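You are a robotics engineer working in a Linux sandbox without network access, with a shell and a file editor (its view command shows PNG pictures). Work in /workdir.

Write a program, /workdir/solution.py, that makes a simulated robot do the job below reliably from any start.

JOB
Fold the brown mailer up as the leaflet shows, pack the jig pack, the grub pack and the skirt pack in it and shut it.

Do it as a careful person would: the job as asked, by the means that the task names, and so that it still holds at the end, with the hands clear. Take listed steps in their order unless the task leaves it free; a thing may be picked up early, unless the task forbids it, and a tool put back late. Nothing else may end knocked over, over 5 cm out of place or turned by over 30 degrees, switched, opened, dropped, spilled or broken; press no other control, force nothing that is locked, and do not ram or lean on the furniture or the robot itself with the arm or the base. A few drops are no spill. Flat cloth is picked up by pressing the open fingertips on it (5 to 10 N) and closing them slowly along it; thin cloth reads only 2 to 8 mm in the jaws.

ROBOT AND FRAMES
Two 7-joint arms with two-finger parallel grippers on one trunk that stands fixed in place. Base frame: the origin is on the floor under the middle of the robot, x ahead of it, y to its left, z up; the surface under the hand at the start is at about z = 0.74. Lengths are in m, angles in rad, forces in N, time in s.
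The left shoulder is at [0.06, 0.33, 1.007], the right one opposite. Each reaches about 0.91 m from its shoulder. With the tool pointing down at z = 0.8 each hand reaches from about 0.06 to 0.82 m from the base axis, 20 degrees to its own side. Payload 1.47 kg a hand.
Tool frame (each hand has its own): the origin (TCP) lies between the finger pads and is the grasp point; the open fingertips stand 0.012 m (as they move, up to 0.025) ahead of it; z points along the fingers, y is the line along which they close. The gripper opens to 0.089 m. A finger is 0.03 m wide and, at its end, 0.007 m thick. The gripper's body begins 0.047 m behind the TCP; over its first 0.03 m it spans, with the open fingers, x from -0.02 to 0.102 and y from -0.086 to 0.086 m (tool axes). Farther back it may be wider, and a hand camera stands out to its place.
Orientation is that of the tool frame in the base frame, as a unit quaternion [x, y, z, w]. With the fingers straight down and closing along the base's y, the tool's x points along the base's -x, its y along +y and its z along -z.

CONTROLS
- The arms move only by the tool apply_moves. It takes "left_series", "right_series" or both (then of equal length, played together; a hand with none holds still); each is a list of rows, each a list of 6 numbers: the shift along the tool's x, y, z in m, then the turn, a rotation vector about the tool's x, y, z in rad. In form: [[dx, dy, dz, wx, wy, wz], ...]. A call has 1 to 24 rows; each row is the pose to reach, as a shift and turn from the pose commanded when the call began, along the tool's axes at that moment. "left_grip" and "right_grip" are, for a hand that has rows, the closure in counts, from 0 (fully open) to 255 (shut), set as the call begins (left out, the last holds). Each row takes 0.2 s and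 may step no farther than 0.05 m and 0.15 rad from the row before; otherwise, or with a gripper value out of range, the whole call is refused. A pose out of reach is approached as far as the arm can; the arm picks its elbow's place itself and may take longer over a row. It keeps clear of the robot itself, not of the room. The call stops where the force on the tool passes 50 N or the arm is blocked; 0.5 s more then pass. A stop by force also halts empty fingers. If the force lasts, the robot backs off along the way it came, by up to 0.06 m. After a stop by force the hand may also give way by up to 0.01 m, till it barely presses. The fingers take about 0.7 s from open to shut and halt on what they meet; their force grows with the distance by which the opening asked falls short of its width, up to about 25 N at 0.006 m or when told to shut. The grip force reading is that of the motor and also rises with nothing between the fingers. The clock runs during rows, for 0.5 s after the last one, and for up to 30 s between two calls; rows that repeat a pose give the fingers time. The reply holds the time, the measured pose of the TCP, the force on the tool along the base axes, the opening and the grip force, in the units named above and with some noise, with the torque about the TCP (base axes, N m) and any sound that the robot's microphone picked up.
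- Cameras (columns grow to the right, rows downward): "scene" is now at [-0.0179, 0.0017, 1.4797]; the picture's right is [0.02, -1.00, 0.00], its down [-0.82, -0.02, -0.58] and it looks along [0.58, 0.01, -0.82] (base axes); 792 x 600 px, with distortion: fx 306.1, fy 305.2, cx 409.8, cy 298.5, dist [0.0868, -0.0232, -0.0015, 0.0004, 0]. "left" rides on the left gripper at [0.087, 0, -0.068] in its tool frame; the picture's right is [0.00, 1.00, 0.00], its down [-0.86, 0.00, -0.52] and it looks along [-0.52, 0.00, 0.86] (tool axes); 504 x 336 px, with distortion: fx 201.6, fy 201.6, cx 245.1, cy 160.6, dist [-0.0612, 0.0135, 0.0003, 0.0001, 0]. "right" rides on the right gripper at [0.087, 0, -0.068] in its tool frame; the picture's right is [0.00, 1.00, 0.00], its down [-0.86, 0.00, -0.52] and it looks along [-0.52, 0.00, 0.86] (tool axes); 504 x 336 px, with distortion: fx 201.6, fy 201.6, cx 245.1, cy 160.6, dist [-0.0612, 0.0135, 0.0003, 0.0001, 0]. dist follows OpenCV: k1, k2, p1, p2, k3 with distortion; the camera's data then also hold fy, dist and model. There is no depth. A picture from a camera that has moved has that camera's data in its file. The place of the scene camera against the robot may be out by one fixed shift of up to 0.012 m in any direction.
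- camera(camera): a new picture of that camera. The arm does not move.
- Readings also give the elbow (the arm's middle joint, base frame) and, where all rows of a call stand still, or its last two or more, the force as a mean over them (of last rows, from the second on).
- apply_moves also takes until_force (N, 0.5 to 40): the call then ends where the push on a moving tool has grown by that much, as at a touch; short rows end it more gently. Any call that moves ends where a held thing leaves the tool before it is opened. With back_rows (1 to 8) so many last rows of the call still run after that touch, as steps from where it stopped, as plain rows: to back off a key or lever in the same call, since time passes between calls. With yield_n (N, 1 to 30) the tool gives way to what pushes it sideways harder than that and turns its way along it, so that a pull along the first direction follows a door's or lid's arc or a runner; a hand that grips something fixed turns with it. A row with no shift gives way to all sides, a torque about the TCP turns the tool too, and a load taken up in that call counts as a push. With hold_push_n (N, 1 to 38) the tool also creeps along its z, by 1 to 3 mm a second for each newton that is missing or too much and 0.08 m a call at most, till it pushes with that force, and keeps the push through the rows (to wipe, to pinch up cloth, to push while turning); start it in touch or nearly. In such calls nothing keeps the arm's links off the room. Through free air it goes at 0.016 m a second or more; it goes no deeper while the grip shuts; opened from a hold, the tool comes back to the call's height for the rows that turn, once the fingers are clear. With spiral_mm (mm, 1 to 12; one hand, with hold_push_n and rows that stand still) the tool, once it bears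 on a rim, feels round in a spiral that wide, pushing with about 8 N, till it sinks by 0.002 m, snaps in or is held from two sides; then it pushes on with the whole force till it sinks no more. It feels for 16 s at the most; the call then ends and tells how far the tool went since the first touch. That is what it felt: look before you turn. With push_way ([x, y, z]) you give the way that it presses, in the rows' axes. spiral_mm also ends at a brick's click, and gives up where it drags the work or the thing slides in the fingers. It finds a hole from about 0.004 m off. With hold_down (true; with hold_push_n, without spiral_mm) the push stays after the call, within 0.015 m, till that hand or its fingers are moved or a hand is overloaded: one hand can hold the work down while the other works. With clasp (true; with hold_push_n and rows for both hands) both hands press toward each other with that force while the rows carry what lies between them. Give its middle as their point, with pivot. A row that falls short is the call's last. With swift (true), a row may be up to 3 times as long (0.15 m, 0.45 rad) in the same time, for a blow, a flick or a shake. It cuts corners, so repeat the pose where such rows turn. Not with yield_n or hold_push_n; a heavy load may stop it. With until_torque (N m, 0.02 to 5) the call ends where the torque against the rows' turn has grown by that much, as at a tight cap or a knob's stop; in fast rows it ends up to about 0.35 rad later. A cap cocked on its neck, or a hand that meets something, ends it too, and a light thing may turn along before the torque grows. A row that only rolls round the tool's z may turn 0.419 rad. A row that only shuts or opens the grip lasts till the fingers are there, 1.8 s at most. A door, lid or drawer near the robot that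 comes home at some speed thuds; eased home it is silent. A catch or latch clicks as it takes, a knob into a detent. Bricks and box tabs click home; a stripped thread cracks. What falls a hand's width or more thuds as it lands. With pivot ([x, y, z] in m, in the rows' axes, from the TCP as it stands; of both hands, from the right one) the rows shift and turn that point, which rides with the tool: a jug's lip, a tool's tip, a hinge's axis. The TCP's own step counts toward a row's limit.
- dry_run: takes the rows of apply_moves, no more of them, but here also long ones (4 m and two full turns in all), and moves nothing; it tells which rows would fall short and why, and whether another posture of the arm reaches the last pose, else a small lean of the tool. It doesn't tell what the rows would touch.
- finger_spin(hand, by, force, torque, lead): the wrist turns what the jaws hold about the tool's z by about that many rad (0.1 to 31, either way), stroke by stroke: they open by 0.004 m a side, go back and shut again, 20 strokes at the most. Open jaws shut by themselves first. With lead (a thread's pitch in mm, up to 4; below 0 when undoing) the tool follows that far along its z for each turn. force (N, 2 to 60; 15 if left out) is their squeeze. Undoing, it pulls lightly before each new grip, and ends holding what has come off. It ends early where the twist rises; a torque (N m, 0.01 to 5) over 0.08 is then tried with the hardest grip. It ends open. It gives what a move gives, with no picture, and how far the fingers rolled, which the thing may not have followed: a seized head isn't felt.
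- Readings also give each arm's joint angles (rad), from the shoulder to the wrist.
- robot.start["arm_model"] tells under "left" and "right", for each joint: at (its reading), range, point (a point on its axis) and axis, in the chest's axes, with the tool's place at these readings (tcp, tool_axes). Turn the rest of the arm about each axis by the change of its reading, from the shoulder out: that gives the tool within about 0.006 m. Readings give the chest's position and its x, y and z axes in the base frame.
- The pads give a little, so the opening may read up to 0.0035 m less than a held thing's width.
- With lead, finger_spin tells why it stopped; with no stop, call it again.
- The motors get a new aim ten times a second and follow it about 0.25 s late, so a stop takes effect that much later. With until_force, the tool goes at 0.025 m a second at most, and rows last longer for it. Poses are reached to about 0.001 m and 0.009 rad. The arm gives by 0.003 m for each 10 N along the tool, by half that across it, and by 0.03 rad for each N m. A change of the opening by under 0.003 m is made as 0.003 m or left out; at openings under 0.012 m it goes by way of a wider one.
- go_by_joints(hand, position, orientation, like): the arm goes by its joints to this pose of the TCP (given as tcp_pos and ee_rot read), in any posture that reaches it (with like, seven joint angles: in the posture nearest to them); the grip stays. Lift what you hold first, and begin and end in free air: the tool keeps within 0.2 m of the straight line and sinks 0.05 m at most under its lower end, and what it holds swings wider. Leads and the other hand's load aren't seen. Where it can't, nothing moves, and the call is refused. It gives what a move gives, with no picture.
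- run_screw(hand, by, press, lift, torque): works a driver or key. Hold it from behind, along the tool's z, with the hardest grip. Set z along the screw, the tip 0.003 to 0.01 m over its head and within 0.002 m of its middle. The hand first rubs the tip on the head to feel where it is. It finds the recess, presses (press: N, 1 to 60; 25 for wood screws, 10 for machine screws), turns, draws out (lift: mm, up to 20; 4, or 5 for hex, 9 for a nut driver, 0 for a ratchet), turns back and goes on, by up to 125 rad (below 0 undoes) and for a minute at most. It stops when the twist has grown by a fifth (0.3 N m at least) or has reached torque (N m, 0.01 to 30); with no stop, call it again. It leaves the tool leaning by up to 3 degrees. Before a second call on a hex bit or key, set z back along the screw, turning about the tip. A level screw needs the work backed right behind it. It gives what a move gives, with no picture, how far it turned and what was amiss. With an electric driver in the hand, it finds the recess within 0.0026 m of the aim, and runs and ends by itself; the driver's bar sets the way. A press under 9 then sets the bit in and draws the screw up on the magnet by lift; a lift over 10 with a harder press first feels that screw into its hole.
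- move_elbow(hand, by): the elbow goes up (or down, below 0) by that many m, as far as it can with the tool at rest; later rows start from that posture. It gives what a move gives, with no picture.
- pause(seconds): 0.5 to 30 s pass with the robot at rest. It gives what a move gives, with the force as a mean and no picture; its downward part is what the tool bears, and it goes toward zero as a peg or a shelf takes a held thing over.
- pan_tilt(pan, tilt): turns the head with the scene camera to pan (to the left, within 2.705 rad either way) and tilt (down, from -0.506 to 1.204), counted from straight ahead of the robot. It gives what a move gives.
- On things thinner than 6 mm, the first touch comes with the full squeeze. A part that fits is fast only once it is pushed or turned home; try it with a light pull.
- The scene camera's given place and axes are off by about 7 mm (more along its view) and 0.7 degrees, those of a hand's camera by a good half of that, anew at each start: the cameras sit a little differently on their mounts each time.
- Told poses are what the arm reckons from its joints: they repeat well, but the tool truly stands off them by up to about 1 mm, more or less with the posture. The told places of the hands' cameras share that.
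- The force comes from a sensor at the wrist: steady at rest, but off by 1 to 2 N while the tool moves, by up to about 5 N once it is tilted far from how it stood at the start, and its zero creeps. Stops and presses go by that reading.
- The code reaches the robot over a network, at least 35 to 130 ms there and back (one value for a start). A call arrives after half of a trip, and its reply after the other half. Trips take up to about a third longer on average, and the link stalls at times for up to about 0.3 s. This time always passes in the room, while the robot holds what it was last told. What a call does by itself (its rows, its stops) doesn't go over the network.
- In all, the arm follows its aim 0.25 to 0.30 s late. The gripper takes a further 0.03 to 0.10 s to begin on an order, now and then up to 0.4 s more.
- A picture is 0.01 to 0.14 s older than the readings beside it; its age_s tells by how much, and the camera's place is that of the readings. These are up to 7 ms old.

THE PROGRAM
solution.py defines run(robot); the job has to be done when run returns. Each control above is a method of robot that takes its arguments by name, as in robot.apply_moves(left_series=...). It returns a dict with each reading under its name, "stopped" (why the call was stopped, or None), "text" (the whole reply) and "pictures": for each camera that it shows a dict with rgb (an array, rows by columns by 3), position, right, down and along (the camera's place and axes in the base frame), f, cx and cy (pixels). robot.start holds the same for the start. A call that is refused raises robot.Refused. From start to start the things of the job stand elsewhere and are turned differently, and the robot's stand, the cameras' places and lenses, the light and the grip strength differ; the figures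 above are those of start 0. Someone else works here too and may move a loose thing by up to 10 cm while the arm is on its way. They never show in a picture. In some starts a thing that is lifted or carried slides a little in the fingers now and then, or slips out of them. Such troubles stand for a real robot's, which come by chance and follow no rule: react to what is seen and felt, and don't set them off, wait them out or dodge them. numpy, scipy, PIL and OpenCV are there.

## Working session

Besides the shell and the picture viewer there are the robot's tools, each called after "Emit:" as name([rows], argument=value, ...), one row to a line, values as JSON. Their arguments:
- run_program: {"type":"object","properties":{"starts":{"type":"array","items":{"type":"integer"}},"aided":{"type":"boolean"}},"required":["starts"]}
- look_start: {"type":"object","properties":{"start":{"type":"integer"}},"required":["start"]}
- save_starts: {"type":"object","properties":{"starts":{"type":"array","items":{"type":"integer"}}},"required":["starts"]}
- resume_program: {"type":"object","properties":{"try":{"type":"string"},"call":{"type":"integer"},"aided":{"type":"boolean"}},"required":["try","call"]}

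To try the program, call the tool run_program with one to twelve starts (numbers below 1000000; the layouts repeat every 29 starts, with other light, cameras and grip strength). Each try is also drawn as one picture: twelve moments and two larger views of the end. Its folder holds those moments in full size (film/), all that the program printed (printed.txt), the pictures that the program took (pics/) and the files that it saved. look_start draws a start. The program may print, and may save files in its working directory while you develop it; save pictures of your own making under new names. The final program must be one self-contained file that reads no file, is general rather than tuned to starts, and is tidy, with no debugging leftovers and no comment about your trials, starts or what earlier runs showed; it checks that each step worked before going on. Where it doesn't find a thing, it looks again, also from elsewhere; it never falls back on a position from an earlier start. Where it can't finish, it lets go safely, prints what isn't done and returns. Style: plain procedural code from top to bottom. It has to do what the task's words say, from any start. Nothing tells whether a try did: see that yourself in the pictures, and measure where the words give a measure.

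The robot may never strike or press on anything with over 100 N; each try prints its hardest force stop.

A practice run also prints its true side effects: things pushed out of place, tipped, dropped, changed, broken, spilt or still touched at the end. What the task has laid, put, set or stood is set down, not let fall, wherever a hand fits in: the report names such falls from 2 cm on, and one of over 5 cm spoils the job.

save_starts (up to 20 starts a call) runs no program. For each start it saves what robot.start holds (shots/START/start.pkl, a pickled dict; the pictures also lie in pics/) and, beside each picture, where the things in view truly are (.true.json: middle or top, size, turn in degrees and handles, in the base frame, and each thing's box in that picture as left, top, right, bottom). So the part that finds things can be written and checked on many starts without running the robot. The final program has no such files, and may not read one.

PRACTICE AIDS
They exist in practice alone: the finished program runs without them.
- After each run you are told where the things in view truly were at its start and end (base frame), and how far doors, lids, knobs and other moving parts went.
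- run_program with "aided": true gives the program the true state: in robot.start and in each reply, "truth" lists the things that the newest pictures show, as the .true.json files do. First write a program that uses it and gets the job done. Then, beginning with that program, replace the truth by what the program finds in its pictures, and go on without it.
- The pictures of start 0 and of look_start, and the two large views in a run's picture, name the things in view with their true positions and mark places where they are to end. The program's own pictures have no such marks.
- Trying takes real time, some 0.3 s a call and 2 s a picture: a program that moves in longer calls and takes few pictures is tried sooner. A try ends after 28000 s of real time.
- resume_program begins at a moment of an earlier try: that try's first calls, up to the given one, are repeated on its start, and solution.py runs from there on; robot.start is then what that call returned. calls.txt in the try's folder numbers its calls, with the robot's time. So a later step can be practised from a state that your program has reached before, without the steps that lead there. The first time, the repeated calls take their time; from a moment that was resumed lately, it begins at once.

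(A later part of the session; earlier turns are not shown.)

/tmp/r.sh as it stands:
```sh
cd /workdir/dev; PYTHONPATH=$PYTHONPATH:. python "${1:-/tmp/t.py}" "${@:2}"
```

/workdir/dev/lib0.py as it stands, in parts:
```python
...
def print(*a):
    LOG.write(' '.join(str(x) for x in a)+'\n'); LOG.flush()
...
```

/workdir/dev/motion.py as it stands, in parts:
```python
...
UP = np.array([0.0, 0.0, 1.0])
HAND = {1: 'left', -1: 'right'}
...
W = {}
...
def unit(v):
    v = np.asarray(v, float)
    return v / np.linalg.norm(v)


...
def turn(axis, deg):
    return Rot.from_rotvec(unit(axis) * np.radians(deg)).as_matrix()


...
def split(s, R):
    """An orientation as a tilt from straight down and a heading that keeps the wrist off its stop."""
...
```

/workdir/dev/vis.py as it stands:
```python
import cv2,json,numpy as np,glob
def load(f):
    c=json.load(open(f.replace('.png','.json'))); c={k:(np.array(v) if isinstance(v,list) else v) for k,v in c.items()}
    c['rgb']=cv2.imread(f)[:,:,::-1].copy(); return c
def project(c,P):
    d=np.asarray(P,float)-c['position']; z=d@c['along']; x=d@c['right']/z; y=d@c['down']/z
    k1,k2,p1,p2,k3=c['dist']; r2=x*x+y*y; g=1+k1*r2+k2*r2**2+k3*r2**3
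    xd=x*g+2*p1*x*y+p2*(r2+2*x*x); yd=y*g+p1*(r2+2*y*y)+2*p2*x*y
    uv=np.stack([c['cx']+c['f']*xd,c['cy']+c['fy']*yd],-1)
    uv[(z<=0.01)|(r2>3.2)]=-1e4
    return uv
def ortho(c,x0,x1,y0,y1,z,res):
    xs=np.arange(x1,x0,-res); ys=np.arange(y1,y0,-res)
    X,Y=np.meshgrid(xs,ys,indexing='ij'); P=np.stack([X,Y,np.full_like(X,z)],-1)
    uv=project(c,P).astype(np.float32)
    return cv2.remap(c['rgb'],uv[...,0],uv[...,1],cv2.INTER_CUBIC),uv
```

View /tmp/s.png

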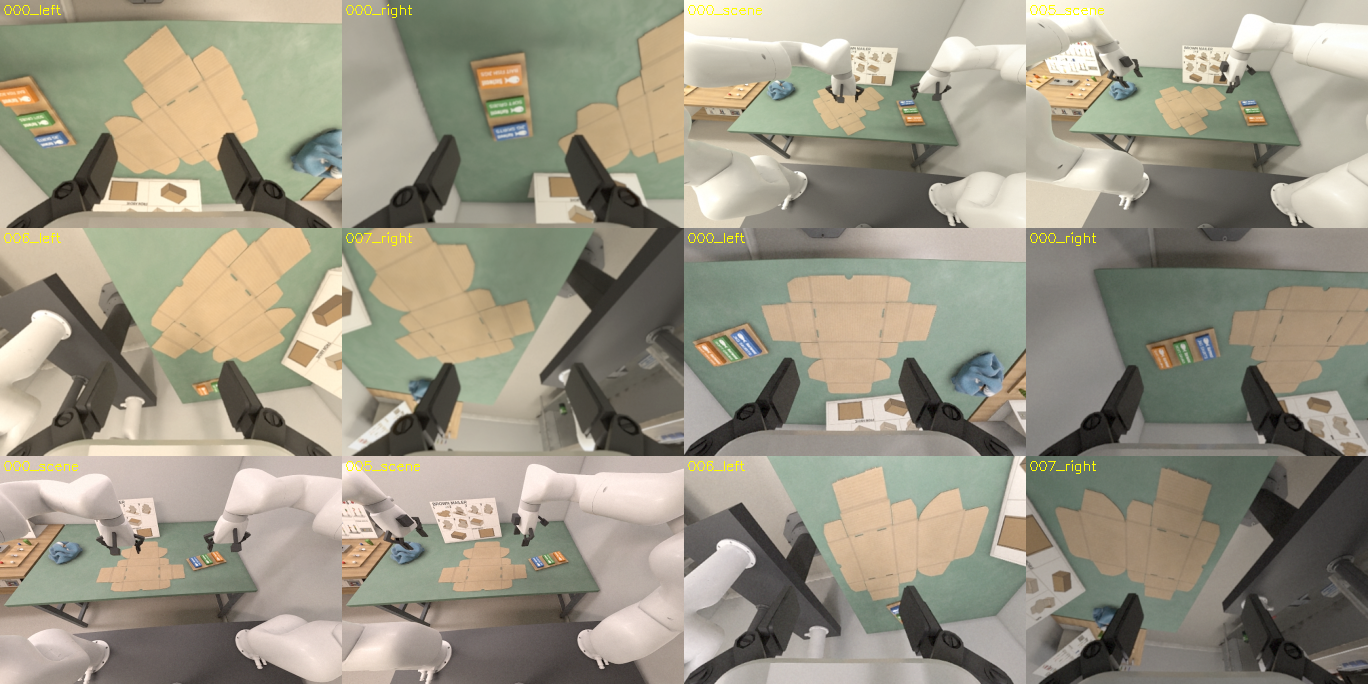

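```bash
cd /workdir/dev; cat > vision.py <<'E'
SIDE = {1: 'left', -1: 'right'}
EAR = np.array([(3, 0), (71, 0), (68, 38), (55, 63), (6, 63), (3, 60)]) / 1000
WING = np.array([(3, 0), (4.5, 11), (9, 21), (15.5, 31), (25, 41), (38, 51), (57, 63.5), (100, 63.5), (122.5, 0)]) / 1000
FLAP = np.array([(0, -92.5), (46, -92.5), (60, -86), (66, -72), (66, 72), (60, 86), (46, 92.5), (0, 92.5)]) / 1000


def oblong(u0, u1, v0, v1):
    return np.array([(u0, v0), (u1, v0), (u1, v1), (u0, v1)])


def blank():
    """The panels as (parent, point of the hinge, its axis, outline); u points to the lid and v to the left."""
    panels = {'floor': (None, (0, 0), (0, 0, 1), oblong(-0.0665, 0.0665, -0.108, 0.108)),
              'front': ('floor', (-0.0665, 0), (0, 1, 0), oblong(-0.0735, 0, -0.105, 0.105)),
              'back': ('floor', (0.0665, 0), (0, -1, 0), oblong(0, 0.0725, -0.105, 0.105)),
              'lid': ('back', (0.0725, 0), (0, -1, 0), oblong(0, 0.130, -0.097, 0.097)),
              'flap': ('lid', (0.130, 0), (0, -1, 0), FLAP)}
    for s, side in HAND.items():
        panels[side + ' front ear'] = ('front', (0, 0.105 * s), (s, 0, 0), EAR * (-1, s))
        panels[side + ' back ear'] = ('back', (0, 0.105 * s), (s, 0, 0), EAR * (1, s))
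        panels[side + ' wing'] = ('lid', (0, 0.097 * s), (s, 0, 0), WING * (1, s))
        panels[side + ' wall'] = ('floor', (0, 0.108 * s), (s, 0, 0), oblong(-0.068, 0.068, 0, 0.073 * s))
        panels[side + ' top'] = (side + ' wall', (0, 0.073 * s), (s, 0, 0), oblong(-0.061, 0.061, 0, 0.007 * s))
        panels[side + ' inner'] = (side + ' top', (0, 0.007 * s), (s, 0, 0), oblong(-0.061, 0.061, 0, 0.072 * s))
    return panels


def rim(outline):
    """Points round an outline, each with its outward direction; corners have none."""
    points = []
    for a, b in zip(outline, np.roll(outline, -1, axis=0)):
        out = unit((b - a)[::-1] * (1, -1))
        out *= np.sign(out @ (a - outline.mean(0)))
        n = int(np.linalg.norm(b - a) / 0.007)
        points += [[(*a, 0), (0, 0, 0)]] + [[(*(a + (b - a) * (k + 0.5) / n), 0), (*out, 0)] for k in range(n)]
    return np.array(points, float)


PANELS = blank()
RIMS = {name: rim(panel[3]) for name, panel in PANELS.items()}
ENDS = np.cumsum([len(points) for points in RIMS.values()])[:-1]


def shape(box, folds):
    """Rim points of the mailer in the base frame, with their outward directions and their panels' normals."""
    placed, parts = {None: (turn(UP, box[2]), np.array([box[0], box[1], W['table'] + 0.0015]))}, []
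    for name, (parent, point, axis, _) in PANELS.items():
        R, p = placed[parent]
        R, p = placed[name] = R @ cv2.Rodrigues(np.radians(folds.get(name, 0.0)) * np.array(axis, float))[0], p + R[:, :2] @ point
        points = RIMS[name] @ R.T
        parts.append((points[:, 0] + p, points[:, 1], np.tile(R[:, 2], (len(points), 1))))
    return [np.vstack(part) for part in zip(*parts)]


def view_of(name, picture):
    """A picture freed of distortion and colour cast, with its pixels sorted into card and table."""
    K = np.array([[picture['f'], 0, picture['cx']], [0, picture['fy'], picture['cy']], [0, 0, 1.0]])
    rgb = cv2.undistort(np.asarray(picture['rgb'], np.float32), K, np.array(picture['dist'], float)) + 1
    smooth = cv2.GaussianBlur(rgb, (0, 0), 0.8)
    if name not in W['tint']:
        red, green, blue = smooth.reshape(-1, 3).T
        greenish = smooth.reshape(-1, 3)[(green > 1.2 * red) & (green > 1.02 * blue) & (green > 30)]
        if len(greenish) < 3000:
            return None
        W['tint'][name] = np.median(greenish / greenish[:, 1:2], axis=0) / (0.69, 1, 0.84)
    rgb, smooth = rgb / W['tint'][name].astype(np.float32), smooth / W['tint'][name].astype(np.float32)
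    red, green, blue = smooth.transpose(2, 0, 1)
    return dict(name=name, K=K, rgb=rgb, smooth=smooth, position=np.array(picture['position'], float),
                axes=np.array([picture['right'], picture['down'], picture['along']], float),
                card=(red > 1.1 * green) & (green > 1.17 * blue) & (red < 1.75 * green) & (red > 18),
                table=(red < 0.83 * green) & (green > 1.04 * blue) & (green < 1.5 * blue) & (green > 14))


def project(view, points, mounts=None):
    """Pixels and depths of points, with the camera's mounting error taken out."""
    error = (mounts or W['mounts'])[view['name']]
    local = ((points - view['position']) @ view['axes'].T - error[:3]) @ cv2.Rodrigues(error[3:])[0]
    depth = local[..., 2]
    return (local / np.maximum(depth, 0.005)[..., None]) @ view['K'][:2].T, depth


def sample(image, pixels):
    pixels = pixels.astype(np.float32)
    return cv2.remap(image.astype(np.float32), pixels[..., 0], pixels[..., 1], cv2.INTER_LINEAR)


def silhouette(view, points, normals):
    mask = np.zeros(view['card'].shape, np.uint8)
    pixels, depth = project(view, np.stack([points + 0.0015 * normals, points - 0.0015 * normals], axis=1))
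    for panel, ahead in zip(np.split(pixels, ENDS), np.split(depth > 0.02, ENDS)):
        if ahead.sum() > 2:
            cv2.fillConvexPoly(mask, cv2.convexHull((panel[ahead] * 8).round().astype(np.int32)), 1, shift=3)
    return mask > 0


def overlap(views, box, folds):
    """Card pixels and table pixels that the mailer would cover in this state."""
    points, _, normals = shape(box, folds)
    masks = [silhouette(view, points, normals) for view in views]
    return [sum(np.count_nonzero(mask & view[kind]) for mask, view in zip(masks, views)) for kind in ('card', 'table')]


def find_edges(view, points, outward, normals, reach):
    """Where the picture shows the step from card to table near each point of the mailer's silhouette."""
    pixels, depth = project(view, points)
    along = project(view, points + 0.001 * np.cross(normals, outward))[0] - pixels
    across = along[:, ::-1] * (1, -1) / np.maximum(np.linalg.norm(along, axis=1), 1e-9)[:, None]
    across *= np.sign(np.sum(across * (project(view, points + 0.001 * outward)[0] - pixels), axis=1))[:, None]
    face = 0.0015 * np.sign(np.sum(across * (project(view, points + 0.001 * normals)[0] - pixels), axis=1))
    pixels = project(view, points + face[:, None] * normals)[0]
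    steps = np.arange(-reach - 3, reach + 3.1, 0.5)
    lines = pixels[:, None] + steps[:, None] * across[:, None]
    covered = sample(silhouette(view, points, normals), pixels[:, None] + np.array([[2.0], [3.0], [4.5]]) * across[:, None])
    card, table = sample(view['card'], lines) > 0.5, sample(view['table'], lines) > 0.5
    step = card[:, :-12] & card[:, 1:-11] & table[:, 11:-1] & table[:, 12:]
    step[:, 1:-1] &= step[:, 2:] | step[:, :-2]
    use = np.flatnonzero((depth > 0.05) & (np.linalg.norm(along, axis=1) > 0.1) & (covered.max(1) < 0.5) & step.any(1))
    first = np.argmin(np.where(step[use], np.abs(steps[6:-6]), np.inf), axis=1)
    offset, warmth = steps[6 + first], view['rgb'][..., 0] - 0.69 * view['rgb'][..., 1]
    for _ in range(2 if len(use) else 0):
        window = offset[:, None] + np.arange(-3.25, 3.3, 0.5)
        profile = sample(warmth, pixels[use, None] + window[..., None] * across[use, None])
        inside, outside = profile[:, :3].mean(1, keepdims=True), profile[:, -3:].mean(1, keepdims=True)
        offset += 0.5 * np.clip((profile - outside) / np.maximum(inside - outside, 2), 0, 1)[:, 3:-3].sum(1) - 2
    return use, face[use, None], across[use], pixels[use] + offset[:, None] * across[use]


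def fit(views, box, folds, loose, cameras=(), reaches=(12, 8, 5, 3, 3)):
    """Fit the pose, the loose folds (name: spread in degrees) and the named cameras' mounts to the edges."""
    def unpack(x):
        mounts = {**W['mounts'], **dict(zip(cameras, x[3 + len(loose):].reshape(-1, 6)))}
        return x[:3], {**folds, **dict(zip(loose, x[3:]))}, mounts

    def misses(x):
        pose, angles, mounts = unpack(x)
        points, _, normals = shape(pose, angles)
        return np.concatenate([np.sum(across * (project(view, points[use] + face * normals[use], mounts)[0] - found), axis=1)
                               for view, (use, face, across, found) in zip(views, edges)])

    guess = np.r_[box, [folds.get(name, 0.0) for name in loose], np.zeros(6 * len(cameras))]
    spread = np.r_[0.02, 0.02, 10, list(loose.values()), np.tile([0.003] * 3 + [0.004] * 3, len(cameras))]
    x = np.r_[guess[:3 + len(loose)], np.ravel([W['mounts'][name] for name in cameras])]
    for reach in reaches:
        edges = [find_edges(view, *shape(*unpack(x)[:2]), reach) for view in views]
        miss = misses(x)
        J = np.column_stack([(misses(x + 0.01 * nudge) - miss) / 0.01 for nudge in np.diag(spread)])
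        change = np.zeros(len(x))
        for _ in range(6):
            weight = 1 / (1 + ((miss + J @ change) / (0.25 * reach)) ** 2) / (0.3 * reach) ** 2
            change = np.linalg.solve(J.T * weight @ J + np.eye(len(x)), (guess - x) / spread - J.T @ (weight * miss))
        x = x + change * spread
        W['mounts'] = unpack(x)[2]
    return *unpack(x)[:2], misses(x)


def from_above(view, kind, xs, ys, z):
    """One layer of a view, laid out on a level plane."""
    pixels, depth = project(view, np.stack(np.broadcast_arrays(xs[:, None], ys, z), axis=-1))
    pixels[depth < 0.05] = -9
    return sample(view[kind], pixels)


def search_blank(views):
    """Rough pose of the flat blank anywhere on the table."""
    cell, half = 0.006, 60
    xs, ys = np.arange(-0.1, 1.2, cell), np.arange(-0.7, 1.0, cell)
    votes = sum(from_above(view, 'card', xs, ys, W['table']) - from_above(view, 'table', xs, ys, W['table']) for view in views)
    best = (-np.inf, None)
    for yaw in range(-180, 180, 4):
        stencil = np.zeros((2 * half + 1, 2 * half + 1), np.uint8)
        for panel in np.split(shape((0, 0, yaw), {})[0], ENDS):
            cv2.fillConvexPoly(stencil, cv2.convexHull((panel[:, 1::-1] / cell + half).round().astype(np.int32)), 1)
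        stencil = 1.5 * stencil - 0.5 * cv2.dilate(stencil, np.ones((7, 7), np.uint8))
        score = cv2.filter2D(np.clip(votes, -1, 1), -1, stencil.astype(np.float32), borderType=cv2.BORDER_CONSTANT)
        i, j = np.unravel_index(score.argmax(), score.shape)
        best = max(best, (score[i, j], (xs[i], ys[j], yaw)))
    return np.array(best[1])


def table_edge(views):
    """x of the table's front edge, as seen from above by the hand cameras."""
    xs, ys, found = np.arange(0.12, 0.6, 0.001), np.arange(-0.1, 0.5, 0.01), []
    for view in views:
        rgb, green = (from_above(view, kind, xs, ys, W['table']) for kind in ('rgb', 'table'))
        card = from_above(view, 'card', xs, ys, W['table'])
        for k in range(len(ys)):
            i = np.argmax(np.convolve(green[:, k] > 0.5, np.ones(25), 'valid') == 25)
            if i > 20 and rgb[i - 20, k].min() > 8 and green[:i - 8, k].max() < 0.5 and card[i - 20:i, k].max() < 0.5:
                share = rgb[i - 10:i + 11, k] @ (-1, 1, 0)
                share = np.clip((share - share[:3].mean()) / max(share[-3:].mean() - share[:3].mean(), 1), 0, 1)
                found.append(xs[i + 10] + 0.0005 - 0.001 * share.sum())
    return np.median(found) if len(found) > 15 else None
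E
sed -i '1d' vision.py
cat > vh.py <<'E'
import sys,glob,json,time,os; sys.path.insert(0,'/workdir/dev')
import vis
for f in ('motion','vision'): exec(compile(open('/workdir/dev/%s.py'%f).read(),f,'exec'))
np.set_printoptions(precision=4,suppress=True,linewidth=220)
def reset(): W.update(table=0.74,tint={},mounts={n:np.zeros(6) for n in('scene','left','right')})
def V(f): v=view_of(f.split('_')[-1][:-4],vis.load(f)); v and v.update(file=f); return v
def truth0(n): return {x['name']:x for x in json.load(open(f'/workdir/shots/{n}/pics/000_scene.true.json'))['things']}
def draw(view,box,folds,scale=2,crop=True):
    im=cv2.resize(np.clip(255*(view['rgb'][:,:,::-1]/255)**0.7,0,255).astype(np.uint8),None,fx=scale,fy=scale,interpolation=cv2.INTER_CUBIC)
    S=shape(box,folds); px,d=project(view,S[0])
    for p in px[d>0.02]: cv2.circle(im,tuple(((p+0.5)*scale).astype(int)),1,(255,255,0),-1)
    for p in find_edges(view,*S,3)[3]: cv2.circle(im,tuple(((p+0.5)*scale).astype(int)),1,(0,0,255),-1)
    if view['name']=='scene':
        c=np.clip(project(view,np.r_[box[:2],0.8])[0],(126,84),(792-126,600-84)); im=cv2.resize(im[int((c[1]-84)*scale):int((c[1]+84)*scale),int((c[0]-126)*scale):int((c[0]+126)*scale)],(int(504*scale),int(336*scale)))
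    return im
def show(ims,cols=3):
    ims=ims+[ims[0]*0]*(-len(ims)%cols); cv2.imwrite('/tmp/s.png',np.vstack([np.hstack(ims[i:i+cols]) for i in range(0,len(ims),cols)]))
E
cat > /tmp/t.py <<'E'
from vh import *
for n in (0,2,3,6,11,14,15,18):
    fs=sorted(glob.glob(f'/workdir/runs/047_start{n}/pics/*.png')); b=truth0(n)['brown mailer']; T=np.r_[b['centre'][:2],b['yaw']+90]
    subsets=[[f for f in fs if '000_scene' not in f][:5]]+([[f for f in fs if '000_scene' not in f]] if len(fs)>7 else [])
    for sub in subsets:
        reset(); t0=time.time(); vs=[V(f) for f in sub]; box=search_blank(vs); t1=time.time()
        box2,f,miss=fit(vs,box,{},{},('scene','left','right'),(14,12,8,5,3,3,3))
        print(n,len(vs),'coarse',box-T,'fine',box2-T,'n',len(miss),'med %.2f'%np.median(np.abs(miss)),'bias %.2f'%np.median(miss),'edge',[round(table_edge([v]) or 0,4) for v in vs if v['name']!='scene'],'%.1f %.1f'%(t1-t0,time.time()-t1))
        print('    ',*[np.round(W['mounts'][k]*1000,1) for k in W['mounts']],*[np.round(t,2) for t in W['tint'].values()])
    if n==14: show([draw(v,box2,{},1.3) for v in vs],2)
E
/tmp/r.sh
```

```text
0 5 coarse [  0.176   0.803 109.   ] fine [  0.1636   0.8157 106.7805] n 40 med 0.36 bias -0.06 edge [0, 0, np.float64(0.3024), np.float64(0.2945)] 0.4 0.2
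     [ 0.3 -0.   0.4 -0.5  1.1  0.2] [0. 0. 0. 0. 0. 0.] [0. 0. 0. 0. 0. 0.] [1.18 1.   0.96] [1.17 1.   0.99] [1.2  1.   0.94]
2 5 coarse [   0.307    0.962 -188.   ] fine [   0.3123    0.9782 -183.7308] n 24 med 0.46 bias 0.04 edge [0, np.float64(0.3417), np.float64(0.3497), np.float64(0.3457)] 0.4 0.2
     [ 1.6 -0.9  1.2  1.2  5.2  2.1] [ 1.5 -0.6 -1.4 -0.2  3.2 -1.6] [0. 0. 0. 0. 0. 0.] [1.13 1.   1.01] [1.19 1.   0.97] [1.19 1.   0.96]
2 9 coarse [   0.307    0.962 -188.   ] fine [   0.3121    0.9778 -183.7681] n 24 med 0.57 bias 0.10 edge [0, np.float64(0.3417), np.float64(0.3496), np.float64(0.3457), np.float64(0.3466), np.float64(0.3486), np.float64(0.3481), 0] 0.4 0.3
     [ 1.6 -0.8  1.2  0.9  5.   1.9] [ 1.4 -0.6 -1.3 -0.2  3.  -1.5] [0. 0. 0. 0. 0. 0.] [1.13 1.   1.01] [1.19 1.   0.97] [1.19 1.   0.96]Traceback (most recent call last):
  File "/tmp/t.py", line 6, in <module>
    reset(); t0=time.time(); vs=[V(f) for f in sub]; box=search_blank(vs); t1=time.time()
                                                         ~~~~~~~~~~~~^^^^
  File "vision", line 166, in search_blank
  File "vision", line 166, in <genexpr>
  File "vision", line 157, in from_above
  File "vision", line 75, in project
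TypeError: 'NoneType' object is not subscriptable
```

```bash
cat > /tmp/t.py <<'E'
from vh import *
reset(); rows=[]
for n in range(20):
    b=truth0(n)['brown mailer']; T=np.r_[b['centre'][:2],b['yaw']+90]
    for cam in('scene','left'):
        c=vis.load(f'/workdir/shots/{n}/pics/000_{cam}.png'); im=cv2.GaussianBlur(c['rgb'].astype(np.float32),(0,0),0.8)
        def col(P):
            uv=vis.project(c,P); ok=(uv[:,0]>1)&(uv[:,1]>1)&(uv[:,0]<im.shape[1]-2)&(uv[:,1]<im.shape[0]-2); uv=uv[ok].astype(int); return im[uv[:,1],uv[:,0]]
        g=np.random.default_rng(0); P=np.c_[g.uniform(-0.11,0.08,500),g.uniform(-0.12,0.12,500),np.zeros(500)]@turn(UP,T[2]).T+[T[0],T[1],0.742]
        card=col(P); P=np.c_[g.uniform(0.42,0.6,500),g.uniform(0.52,0.58,500),np.full(500,0.74)]; tab=col(P)
        if len(card)<50 or len(tab)<50: continue
        f=lambda a:np.r_[np.median(a[:,1]),np.median(a[:,0]/a[:,1]),np.median(a[:,2]/a[:,1])]
        rows.append(np.r_[n,f(card),f(tab),f(card)/f(tab),np.std(tab[:,0]/tab[:,1])])
print(np.array(rows).round(2)[::2]); print(np.percentile(rows,[0,10,50,90,100],axis=0).round(2))
E
/tmp/r.sh
```

```text
[[  0.   133.9    1.24   0.7  122.88   0.84   0.8    1.09   1.47   0.87   0.01]
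 [  1.   125.94   1.18   0.74 124.77   0.79   0.85   1.01   1.49   0.88   0.01]
 [  2.   137.74   1.22   0.71 128.76   0.83   0.81   1.07   1.48   0.88   0.01]
 [  3.   151.65   1.31   0.74 141.89   0.9    0.84   1.07   1.45   0.88   0.01]
 [  4.   129.24   1.16   0.76 126.8    0.78   0.87   1.02   1.49   0.87   0.01]
 [  5.   139.4    1.17   0.74 136.3    0.8    0.85   1.02   1.47   0.87   0.01]
 [  6.   147.36   1.19   0.78 139.44   0.81   0.89   1.06   1.48   0.88   0.01]
 [  7.   127.72   1.19   0.73 121.04   0.8    0.84   1.06   1.49   0.87   0.01]
 [  8.   156.16   1.22   0.72 153.07   0.86   0.83   1.02   1.42   0.87   0.01]
 [  9.   140.22   1.19   0.76 131.47   0.81   0.86   1.07   1.47   0.88   0.01]
 [ 10.   147.14   1.22   0.69 140.58   0.85   0.79   1.05   1.45   0.87   0.01]
 [ 11.   162.56   1.17   0.8  152.86   0.8    0.91   1.06   1.45   0.88   0.01]
 [ 12.   156.48   1.19   0.75 142.7    0.81   0.86   1.1    1.46   0.88   0.01]
 [ 13.   142.42   1.26   0.69 132.27   0.85   0.8    1.08   1.48   0.87   0.01]
 [ 14.   168.55   1.21   0.69 164.72   0.85   0.79   1.02   1.42   0.87   0.01]
 [ 15.   154.34   1.2    0.73 151.85   0.83   0.84   1.02   1.44   0.87   0.01]
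 [ 16.   144.84   1.21   0.73 134.25   0.83   0.83   1.08   1.46   0.87   0.01]
 [ 17.   141.01   1.2    0.74 132.22   0.82   0.85   1.07   1.47   0.87   0.01]
 [ 18.   149.86   1.19   0.73 148.65   0.82   0.83   1.01   1.45   0.87   0.01]
 [ 19.   134.33   1.21   0.7  131.98   0.82   0.8    1.02   1.47   0.87   0.01]]
[[  0.   125.94   1.07   0.67 121.04   0.75   0.77   0.95   1.4    0.86   0.01]
 [  1.9  132.88   1.16   0.69 126.59   0.79   0.8    0.99   1.42   0.86   0.01]
 [  9.5  146.17   1.2    0.73 140.67   0.82   0.84   1.04   1.45   0.87   0.01]
 [ 17.1  163.16   1.24   0.77 163.28   0.86   0.88   1.08   1.48   0.88   0.01]
 [ 19.   177.83   1.31   0.81 178.71   0.92   0.92   1.1    1.49   0.88   0.01]]
```

```bash
cat > /tmp/t.py <<'E'
from vh import *
ims=[]
for f in ('047_start3/pics/005_scene','047_start3/pics/007_right','047_start14/pics/006_left','046_start9/pics/*scene','031_start9/pics/*right'):
    f=sorted(glob.glob('/workdir/runs/'+f+'.png'))[-1 if '031' in f else 0]; c=vis.load(f); im=cv2.GaussianBlur(c['rgb'].astype(np.float32)+1,(0,0),0.8)
    if 'scene' in f: im=im[130:466,140:644]
    q=np.log(im[...,0]/im[...,1]); p=np.log(im[...,2]/im[...,1])
    H=np.histogram2d(p.ravel(),q.ravel(),bins=168,range=[[-0.7,0.3],[-0.5,0.5]])[0]; H=cv2.resize((np.log1p(H)/np.log1p(H.max())*255).astype(np.uint8),(336,336)); H=cv2.applyColorMap(H,cv2.COLORMAP_INFERNO)
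    for k in range(1,10): cv2.line(H,(int(33.6*k),0),(int(33.6*k),8 if k!=5 else 336),(255,255,255)); cv2.line(H,(0,int(33.6*k)),(8 if k!=7 else 336,int(33.6*k)),(255,255,255))
    ims.append(cv2.resize(np.hstack([im[:,:,::-1].clip(0,255).astype(np.uint8),cv2.applyColorMap(np.clip((q+0.45)/0.9*255,0,255).astype(np.uint8),cv2.COLORMAP_JET),H]),None,fx=0.7,fy=0.7,interpolation=cv2.INTER_AREA))
show(ims,1)
E
/tmp/r.sh
```

```text
(no output)
```

View /tmp/s.png

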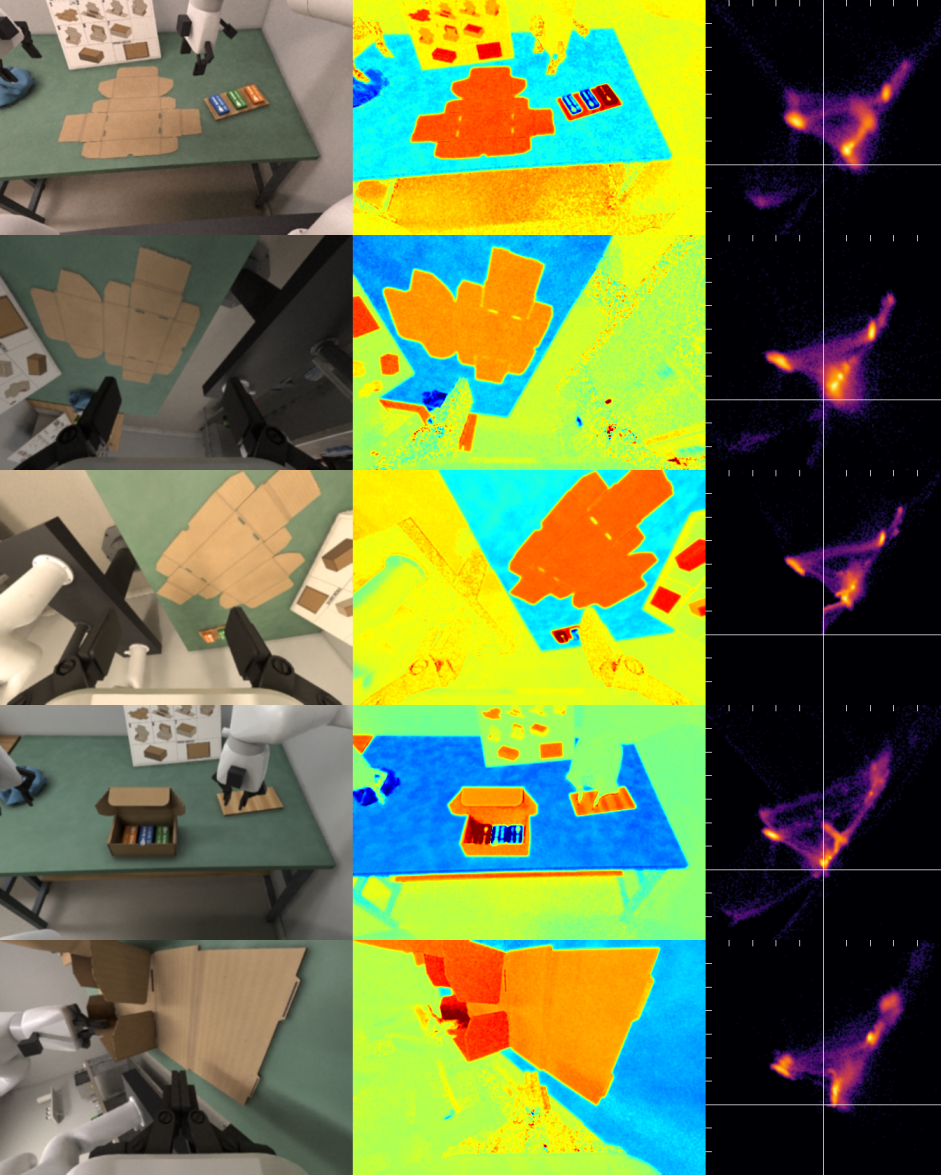

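```bash
cd /workdir/dev; python - <<'E'
s=open('vision.py').read()
s=s.replace("[(green > 1.2 * red) & (green > 1.02 * blue) & (green > 30)]","[(green ** 2 > 1.27 * red * blue) & (green > 1.04 * red) & (green > 25)]")
s=s.replace("/ (0.69, 1, 0.84)","/ (0.79, 1, 0.86)")
s=s.replace("card=(red > 1.1 * green) & (green > 1.17 * blue) & (red < 1.75 * green) & (red > 18),","card=(red > 1.1 * green) & (red < 1.55 * green) & (blue < 0.83 * green) & (red > 14),")
s=s.replace("table=(red < 0.83 * green) & (green > 1.04 * blue) & (green < 1.5 * blue) & (green > 14))","table=(red < 0.89 * green) & (blue < 0.96 * green) & (blue > 0.68 * green) & (green > 14))")
s=s.replace("- 0.69 * view","- 0.79 * view")
open('vision.py','w').write(s)
E
cat > /tmp/t.py <<'E'
from vh import *
for n in (0,2,3,6,11,14,15,18):
    fs=sorted(glob.glob(f'/workdir/runs/047_start{n}/pics/*.png')); b=truth0(n)['brown mailer']; T=np.r_[b['centre'][:2],b['yaw']+90]
    subsets=[[f for f in fs if '000_scene' not in f][:5]]+([[f for f in fs if '000_scene' not in f]] if len(fs)>7 else [])
    for sub in subsets:
        reset(); t0=time.time(); vs=[V(f) for f in sub]; box=search_blank(vs); t1=time.time()
        box2,f,miss=fit(vs,box,{},{},('scene','left','right'),(14,12,8,5,3,3,3))
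        print(n,len(vs),'coarse',box-T,'fine',box2-T,'n',len(miss),'med %.2f'%np.median(np.abs(miss)),'bias %.2f'%np.median(miss),'edge',np.array([table_edge([v]) or 0 for v in vs if v['name']!='scene']),'%.1f %.1f'%(t1-t0,time.time()-t1))
        print('    ',*[np.round(W['mounts'][k]*1000,1) for k in W['mounts']],*[np.round(t[::2],2) for t in W['tint'].values()])
    if n==14: show([draw(v,box2,{},1.3) for v in vs],2)
E
/tmp/r.sh
```

```text
0 5 coarse [0.002 0.005 1.   ] fine [0.0013 0.0001 0.0636] n 1141 med 0.23 bias 0.05 edge [0.     0.     0.2987 0.3004] 0.4 0.2
     [ 5.  -1.9  7.3  5.2 13.2 -4.5] [-2.4  1.6 -4.1 -3.7  3.4 -2.1] [ 1.8 -4.5  5.8 -0.8 -4.8 15.7] [1.04 0.94] [1.02 0.97] [1.07 0.92]
2 5 coarse [0.001 0.002 0.   ] fine [-0.0003 -0.001  -0.0268] n 1087 med 0.20 bias -0.02 edge [0.     0.3432 0.3457 0.3475] 0.5 0.2
     [ 2.3  4.3 10.3 -4.7  3.2 -2.4] [-0.3 -0.4  1.   0.4 -3.1 -1.8] [ 0.1  2.   1.7  1.7 -3.6  0.7] [0.99 0.98] [1.05 0.95] [1.05 0.94]
2 9 coarse [0.001 0.002 0.   ] fine [-0.0007 -0.0004 -0.1349] n 1714 med 0.25 bias 0.01 edge [0.     0.3436 0.3464 0.347  0.3491 0.347  0.3457 0.    ] 0.5 0.3
     [ 1.6  4.5 10.  -5.1  3.4 -1.1] [ 0.4 -1.   1.1 -0.1 -3.9 -0.3] [ 0.8  2.   2.2  1.4 -3.9  0.9] [0.99 0.98] [1.05 0.95] [1.05 0.94]
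3 5 coarse [-0.002  0.     0.   ] fine [-0.0003  0.0005  0.0283] n 1175 med 0.21 bias 0.02 edge [0.3456 0.3447 0.3467 0.3478] 0.4 0.2
     [ 0.7  5.4  1.1 -4.4  7.2  4.1] [ 1.6  4.6 -3.8  2.9 -0.3  0.1] [ 0.3 -3.4 -3.9 -5.8  2.1 -5.7] [1.07 1.01] [1.05 0.98] [1.13 0.97]
6 5 coarse [0.    0.002 0.   ] fine [ 0.0006  0.0012 -0.1818] n 1166 med 0.21 bias 0.00 edge [0.     0.2962 0.298  0.2989] 0.4 0.2
     [ 1.4 -2.4  6.7  5.6  9.  -4.2] [ 0.   0.9 -2.9  3.1  0.2  4.1] [ 2.  -3.3 -8.   2.   6.8 -3.2] [1.03 0.98] [1.04 0.98] [1.02 1.03]
6 9 coarse [0.    0.002 0.   ] fine [ 0.0006  0.001  -0.1938] n 1811 med 0.21 bias 0.01 edge [0.     0.2961 0.2978 0.2989 0.2997 0.2991 0.2971 0.    ] 0.5 0.4
     [ 1.5 -2.4  6.7  5.6  9.2 -4. ] [ 0.4  0.9 -3.1  2.6 -0.6  4. ] [ 2.  -2.5 -8.3  3.8  6.9 -2.8] [1.03 0.98] [1.04 0.98] [1.02 1.03]
11 5 coarse [-0.001  0.     2.   ] fine [ 0.0005 -0.0003  0.231 ] n 1095 med 0.22 bias 0.04 edge [0.     0.     0.2472 0.2514] 0.5 0.2
     [ 2.3 -0.2  2.8  2.2 -3.5 11.1] [ 1.3 -0.5  4.8 -3.4  0.6 -3.9] [-0.4 -2.7  6.6 -5.1  6.8  4.9] [1.   1.05] [0.99 1.05] [1.01 1.05]
11 9 coarse [-0.001  0.     2.   ] fine [ 0.0007 -0.0004  0.3356] n 1684 med 0.24 bias 0.00 edge [0.     0.     0.2473 0.2514 0.2492 0.2509 0.2477 0.    ] 0.5 0.4
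     [ 2.7 -0.3  2.9  2.4 -3.8  9.6] [ 1.  -1.1  4.5 -4.4  1.2 -5.4] [-0.6 -1.6  6.3 -3.2  7.1  2.7] [1.   1.05] [0.99 1.05] [1.01 1.05]
14 5 coarse [ 0.006  0.    -2.   ] fine [ 0.0002  0.0004 -0.3551] n 1007 med 0.20 bias 0.01 edge [0.3465 0.     0.3474 0.3494] 0.4 0.2
     [-3.3  3.9  3.6  3.  -6.2  0.9] [-1.9  1.6 -1.7 -5.9  2.3  0.1] [-3.1  0.3  4.9 -6.1 -0.9 -4.1] [1.13 0.87] [1.07 0.9 ] [1.06 0.9 ]Traceback (most recent call last):
  File "/tmp/t.py", line 10, in <module>
    if n==14: show([draw(v,box2,{},1.3) for v in vs],2)
              ~~~~^^^^^^^^^^^^^^^^^^^^^^^^^^^^^^^^^^^^^
  File "/workdir/dev/vh.py", line 17, in show
    ims=ims+[ims[0]*0]*(-len(ims)%cols); cv2.imwrite('/tmp/s.png',np.vstack([np.hstack(ims[i:i+cols]) for i in range(0,len(ims),cols)]))
                                                                             ~~~~~~~~~^^^^^^^^^^^^^^^
    return _nx.concatenate(arrs, 1, dtype=dtype, casting=casting)
           ~~~~~~~~~~~~~~~^^^^^^^^^^^^^^^^^^^^^^^^^^^^^^^^^^^^^^^
ValueError: all the input array dimensions except for the concatenation axis must match exactly, but along dimension 0, the array at index 0 has size 436 and the array at index 1 has size 437
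```

```bash
cd /workdir/dev; sed -i 's/(int(504\*scale),int(336\*scale))/(round(504*scale),round(336*scale))/' vh.py; cat > /tmp/t.py <<'E'
from vh import *
ims=[]
for n,cam in ((3,'scene'),(3,'right'),(14,'scene'),(14,'right'),(11,'scene'),(11,'right')):
    reset(); v=V(f'/workdir/shots/{n}/pics/000_{cam}.png'); T=truth0(n); c=T['grub pack']['centre']
    xs=c[0]+np.arange(-0.14,0.14,0.00125); ys=c[1]+np.arange(-0.14,0.14,0.00125)
    im=from_above(v,'smooth',xs,ys,0.768)+0.1; q=np.log(im[...,0]/im[...,1]); p=np.log(im[...,2]/im[...,1])
    H=np.histogram2d(p.ravel(),q.ravel(),bins=112,range=[[-1,1],[-1,1]])[0]; H=cv2.applyColorMap(cv2.resize((np.log1p(H)/np.log1p(H.max())*255).astype(np.uint8),(224,224)),cv2.COLORMAP_INFERNO)
    for k in range(1,10): cv2.line(H,(int(22.4*k),0),(int(22.4*k),8 if k!=5 else 336),(255,255,255)); cv2.line(H,(0,int(22.4*k)),(8 if k!=5 else 336,int(22.4*k)),(255,255,255))
    ims.append(np.hstack([(255*(im[:224,:224,::-1]/255)**0.8).clip(0,255).astype(np.uint8),H]))
show(ims,2)
E
/tmp/r.sh
```

```text
(no output)
```

View /tmp/s.png

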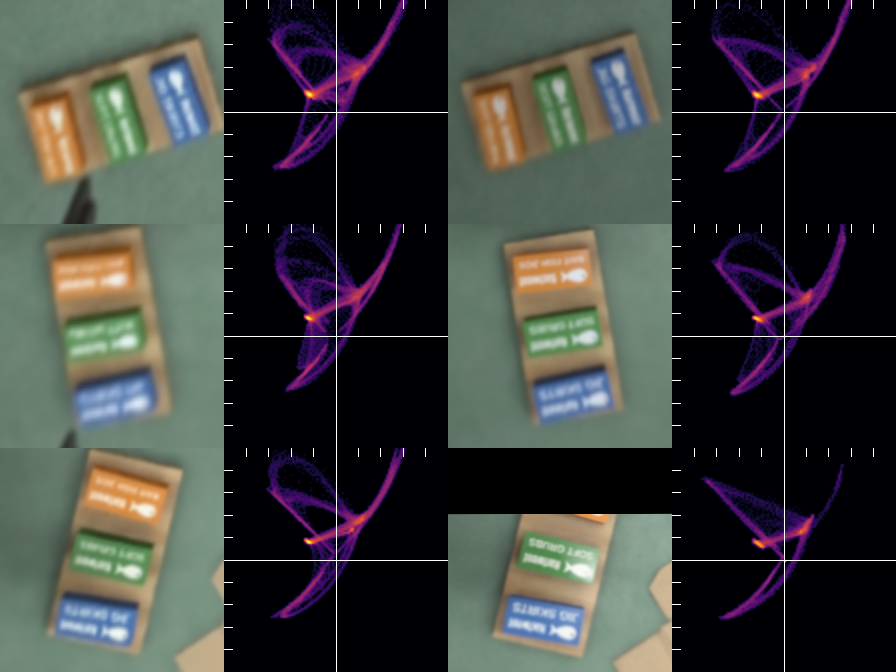

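```bash
cd /workdir; sed -E 's/ (jig |grub|skir)\([^)]*\)//g; s/elbow[LR]\[[^]]*\]//g' runs/042_start9/log.txt | cut -c1-200
```

```text
249.6 #127 resumed brow(0.499, 0.25, 0.742, 0.0, 0) RIW=4 FW=90 LFE=92 RWT=4 RLW=1 ROW=87 LBE=85 RFE=91 RBE=89 BW=78  
249.6 #127 wall up [-0.4 -0.9  0.5] err mm [-0.1  0.5  0.1] deg 0.2 0.0698 
254.2 #128 over [ 0.1 -1.1  1.8] err mm [-0.4  0.2  0.8] deg 0.3 0.0706 brow(0.499, 0.251, 0.741, 0.0, 0) RWT=55 ROW=90 RIW=57 RBE=93 BW=78 
255.8 #129 down 30 [-0.2  0.4  1.8] err mm [-0.1  0.2  0.3] deg 0.1 0.0507 brow(0.499, 0.25, 0.741, 0.0, 0) RWT=54 RIW=68 ROW=88 RBE=89
257.1 #130 down 45 [-0.8  0.1  3.3] err mm [-0.1  1.2  2.1] deg 0.4 0.0449 RWT=52 RIW=80 
259.4 #132 down 60 [0.  1.3 3.7] err mm [0.6 1.6 2.9] deg 0.3 0.0374 RIW=98 RWT=47 ROW=89 BW=80
262.2 #134 down 68 [0.  2.1 3.5] err mm [1.4 1.8 4.3] deg 0.3 0.0347 RIW=106
264.0 #135 squeeze [0.5 3.  4.1] err mm [0.2 1.9 3.8] deg 0.5 0.0168 brow(0.499, 0.249, 0.741, 0.0, 0) RIW=118 ROW=90 RWT=54 RFE=90 BW=81
265.9 #136 rise [ 0.1 -1.  -1.4] err mm [ 0.6 -0.2 -0.2] deg 0.6 0.0094 brow(0.499, 0.25, 0.742, 0.0, 0) RIW=122 RWT=58 RBE=90 BW=82
268.1 #138 eased [-0.3  0.7  0.4] err mm [0.2 0.2 0.9] deg 0.3 0.0152 brow(0.499, 0.249, 0.742, 0.0, 0) RIW=120 RWT=55
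280.1 #143 steadied [-1.  -0.1  0.1] err mm [ 0.1 -0.2  0.5] deg 0.4 0.0156 brow(0.495, 0.248, 0.742, 2.0, 0) RIW=119 TF=1 FW=86 BW=89 lid=3 LLW=1 
281.7 #144 closed [-1.1 -0.2  0.3] err mm [-0.  -0.1  0.5] deg 0.5 0.0113 brow(0.495, 0.25, 0.742, 2.0, 0) RIW=121 RWT=56
284.4 #146 press [-1.1 -1.7  7.6] err mm [1.4 0.2 4.6] deg 0.3 0.0109 brow(0.496, 0.251, 0.742, 1.0, 0) RIW=120 RWT=59
285.8 #147 press [-4.2 -4.3 13.8] err mm [1.7 0.6 8. ] deg 0.3 0.0109 brow(0.496, 0.251, 0.741, 1.0, 0) RIW=115 RWT=63
287.2 #148 press [-4.7 -4.2 17.8] err mm [ 2.1  0.8 11.4] deg 0.4 0.0113 brow(0.496, 0.251, 0.741, 2.0, 0) RIW=109 RWT=69
288.6 #149 press [-5.6 -6.2 23. ] err mm [ 2.2  0.9 15.2] deg 0.5 0.0109 
   NOTE #151 heard : click, click
291.8 #151 press [-7.9 -6.5 29.2] err mm [ 2.6  2.8 17.4] deg 0.7 0.0109 brow(0.495, 0.253, 0.741, 3.0, 0) RIW=95 RWT=85 FW=88 lid=2
294.0 #152 unloaded [-0.7  0.  -0.6] err mm [ 1.1 -0.7 -1.1] deg 0.4 0.0101 brow(0.497, 0.25, 0.744, 1.0, 1)
295.6 #153 opened [-0.6 -0.1 -0.2] err mm [ 1.1  0.2 -1.1] deg 0.5 0.0308 brow(0.496, 0.251, 0.741, 2.0, 0) RWT=84
296.9 #154 side 
303.5 #157 home  
311.0 #160 gripped [-0.17 -0.16  0.1 ] 0.0027 brow(0.497, 0.251, 0.742, 2.0, 1) 
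313.4 #162 upright [-0.0003 -0.0003 -0.0018] brow(0.497, 0.252, 0.742, 2.0, 0) FW=90 lid=1
317.0 #164 carried [-0.5 -0.3  2.4] brow(0.501, 0.15, 0.742, 0.0, 0)
319.9 #166 rolled [-0.3 -0.5  1.7] brow(0.501, 0.148, 0.754, 0.0, 7)  
322.1 #167 under [-0.4  0.4 -0.2] 
323.7 #168 level [-0.1  0.9 -0.7] [-0.7 -0.8  1.9] brow(0.501, 0.15, 0.742, 0.0, 0) LIW=4 LWT=5 LOW=9
326.9 #169 wall up [0.4 0.5 0.5] brow(0.501, 0.149, 0.742, 0.0, 0) LIW=6 LWT=6 LOW=86 LBE=89 
328.7 #170 wall free [0.1 0.2 0.1] brow(0.501, 0.15, 0.742, 0.0, 0) LIW=1 LWT=1 LOW=39
332.9 #172 wall up [ 0.4  1.3 -0.5] err mm [-0.6  0.1 -0. ] deg 0.3 0.0698 brow(0.501, 0.149, 0.741, 0.0, 0) LIW=3 LWT=4 LOW=84 
336.1 #173 over [-0.2  0.7  2.2] err mm [-0.8 -0.5  0.2] deg 0.4 0.071 brow(0.502, 0.149, 0.741, -1.0, 0) LWT=97 LOW=90 LIW=9
337.7 #174 down 30 [-0.2  0.3  2.9] err mm [0.6 0.2 0.4] deg 0.4 0.0507 brow(0.501, 0.149, 0.741, -1.0, 0) LWT=98 LIW=19 LOW=89
339.2 #175 down 45 [ 1.3 -1.2  2.4] err mm [-0.  -0.4  0.1] deg 0.4 0.0452 brow(0.501, 0.15, 0.742, 0.0, 0) LIW=32
340.6 #176 down 60 [-0.  -1.3  2.2] err mm [-0.3 -0.5 -0. ] deg 0.3 0.0374 LIW=48 LFE=91 
342.2 #177 down 68 [ 0.7 -1.5  1.4] err mm [-0.3  0.2  0.3] deg 0.2 0.0347 brow(0.501, 0.15, 0.741, 0.0, 0) LIW=58
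344.0 #178 squeeze [-1.  -0.6 10.4] err mm [0.8 0.9 3.5] deg 0.3 0.0094 brow(0.502, 0.15, 0.742, 0.0, 0) LIW=109 LFE=90 LWT=72
346.4 #180 eased [ 0.3 -0.1  0.1] err mm [0.1 0.8 0.2] deg 0.2 0.0152 brow(0.501, 0.15, 0.741, 0.0, 0) LIW=100 LWT=79
359.2 #185 steadied [ 0.5 -0.1  0.3] err mm [-0.1  0.7  0.2] deg 0.2 0.0152 brow(0.498, 0.149, 0.741, -1.0, 0) lid=3
360.8 #186 closed [ 0.5 -0.2  0.3] err mm [-0.1  0.7  0.3] deg 0.3 0.0105 brow(0.498, 0.15, 0.741, -1.0, 0)
   NOTE #187 heard : click, click
362.4 #187 press [-2.2 -0.6 10.2] err mm [ 0.6 -0.3  2.6] deg 0.2 0.0105 brow(0.498, 0.149, 0.742, -1.0, 0) LIW=97 LWT=82
363.8 #188 unloaded [ 0.2  0.2 -0.4] err mm [ 0.5 -0.2 -0.6] deg 0.2 0.0109 brow(0.498, 0.149, 0.743, -1.0, 1)
365.2 #189 opened [0.3 0.1 0.2] err mm [ 0.5 -0.2 -0.2] deg 0.2 0.0308 brow(0.498, 0.149, 0.741, -1.0, 0) BW=90 lid=2
366.9 #190 side  
373.5 #193 home  
374.6 #195 end
real 309 s
```

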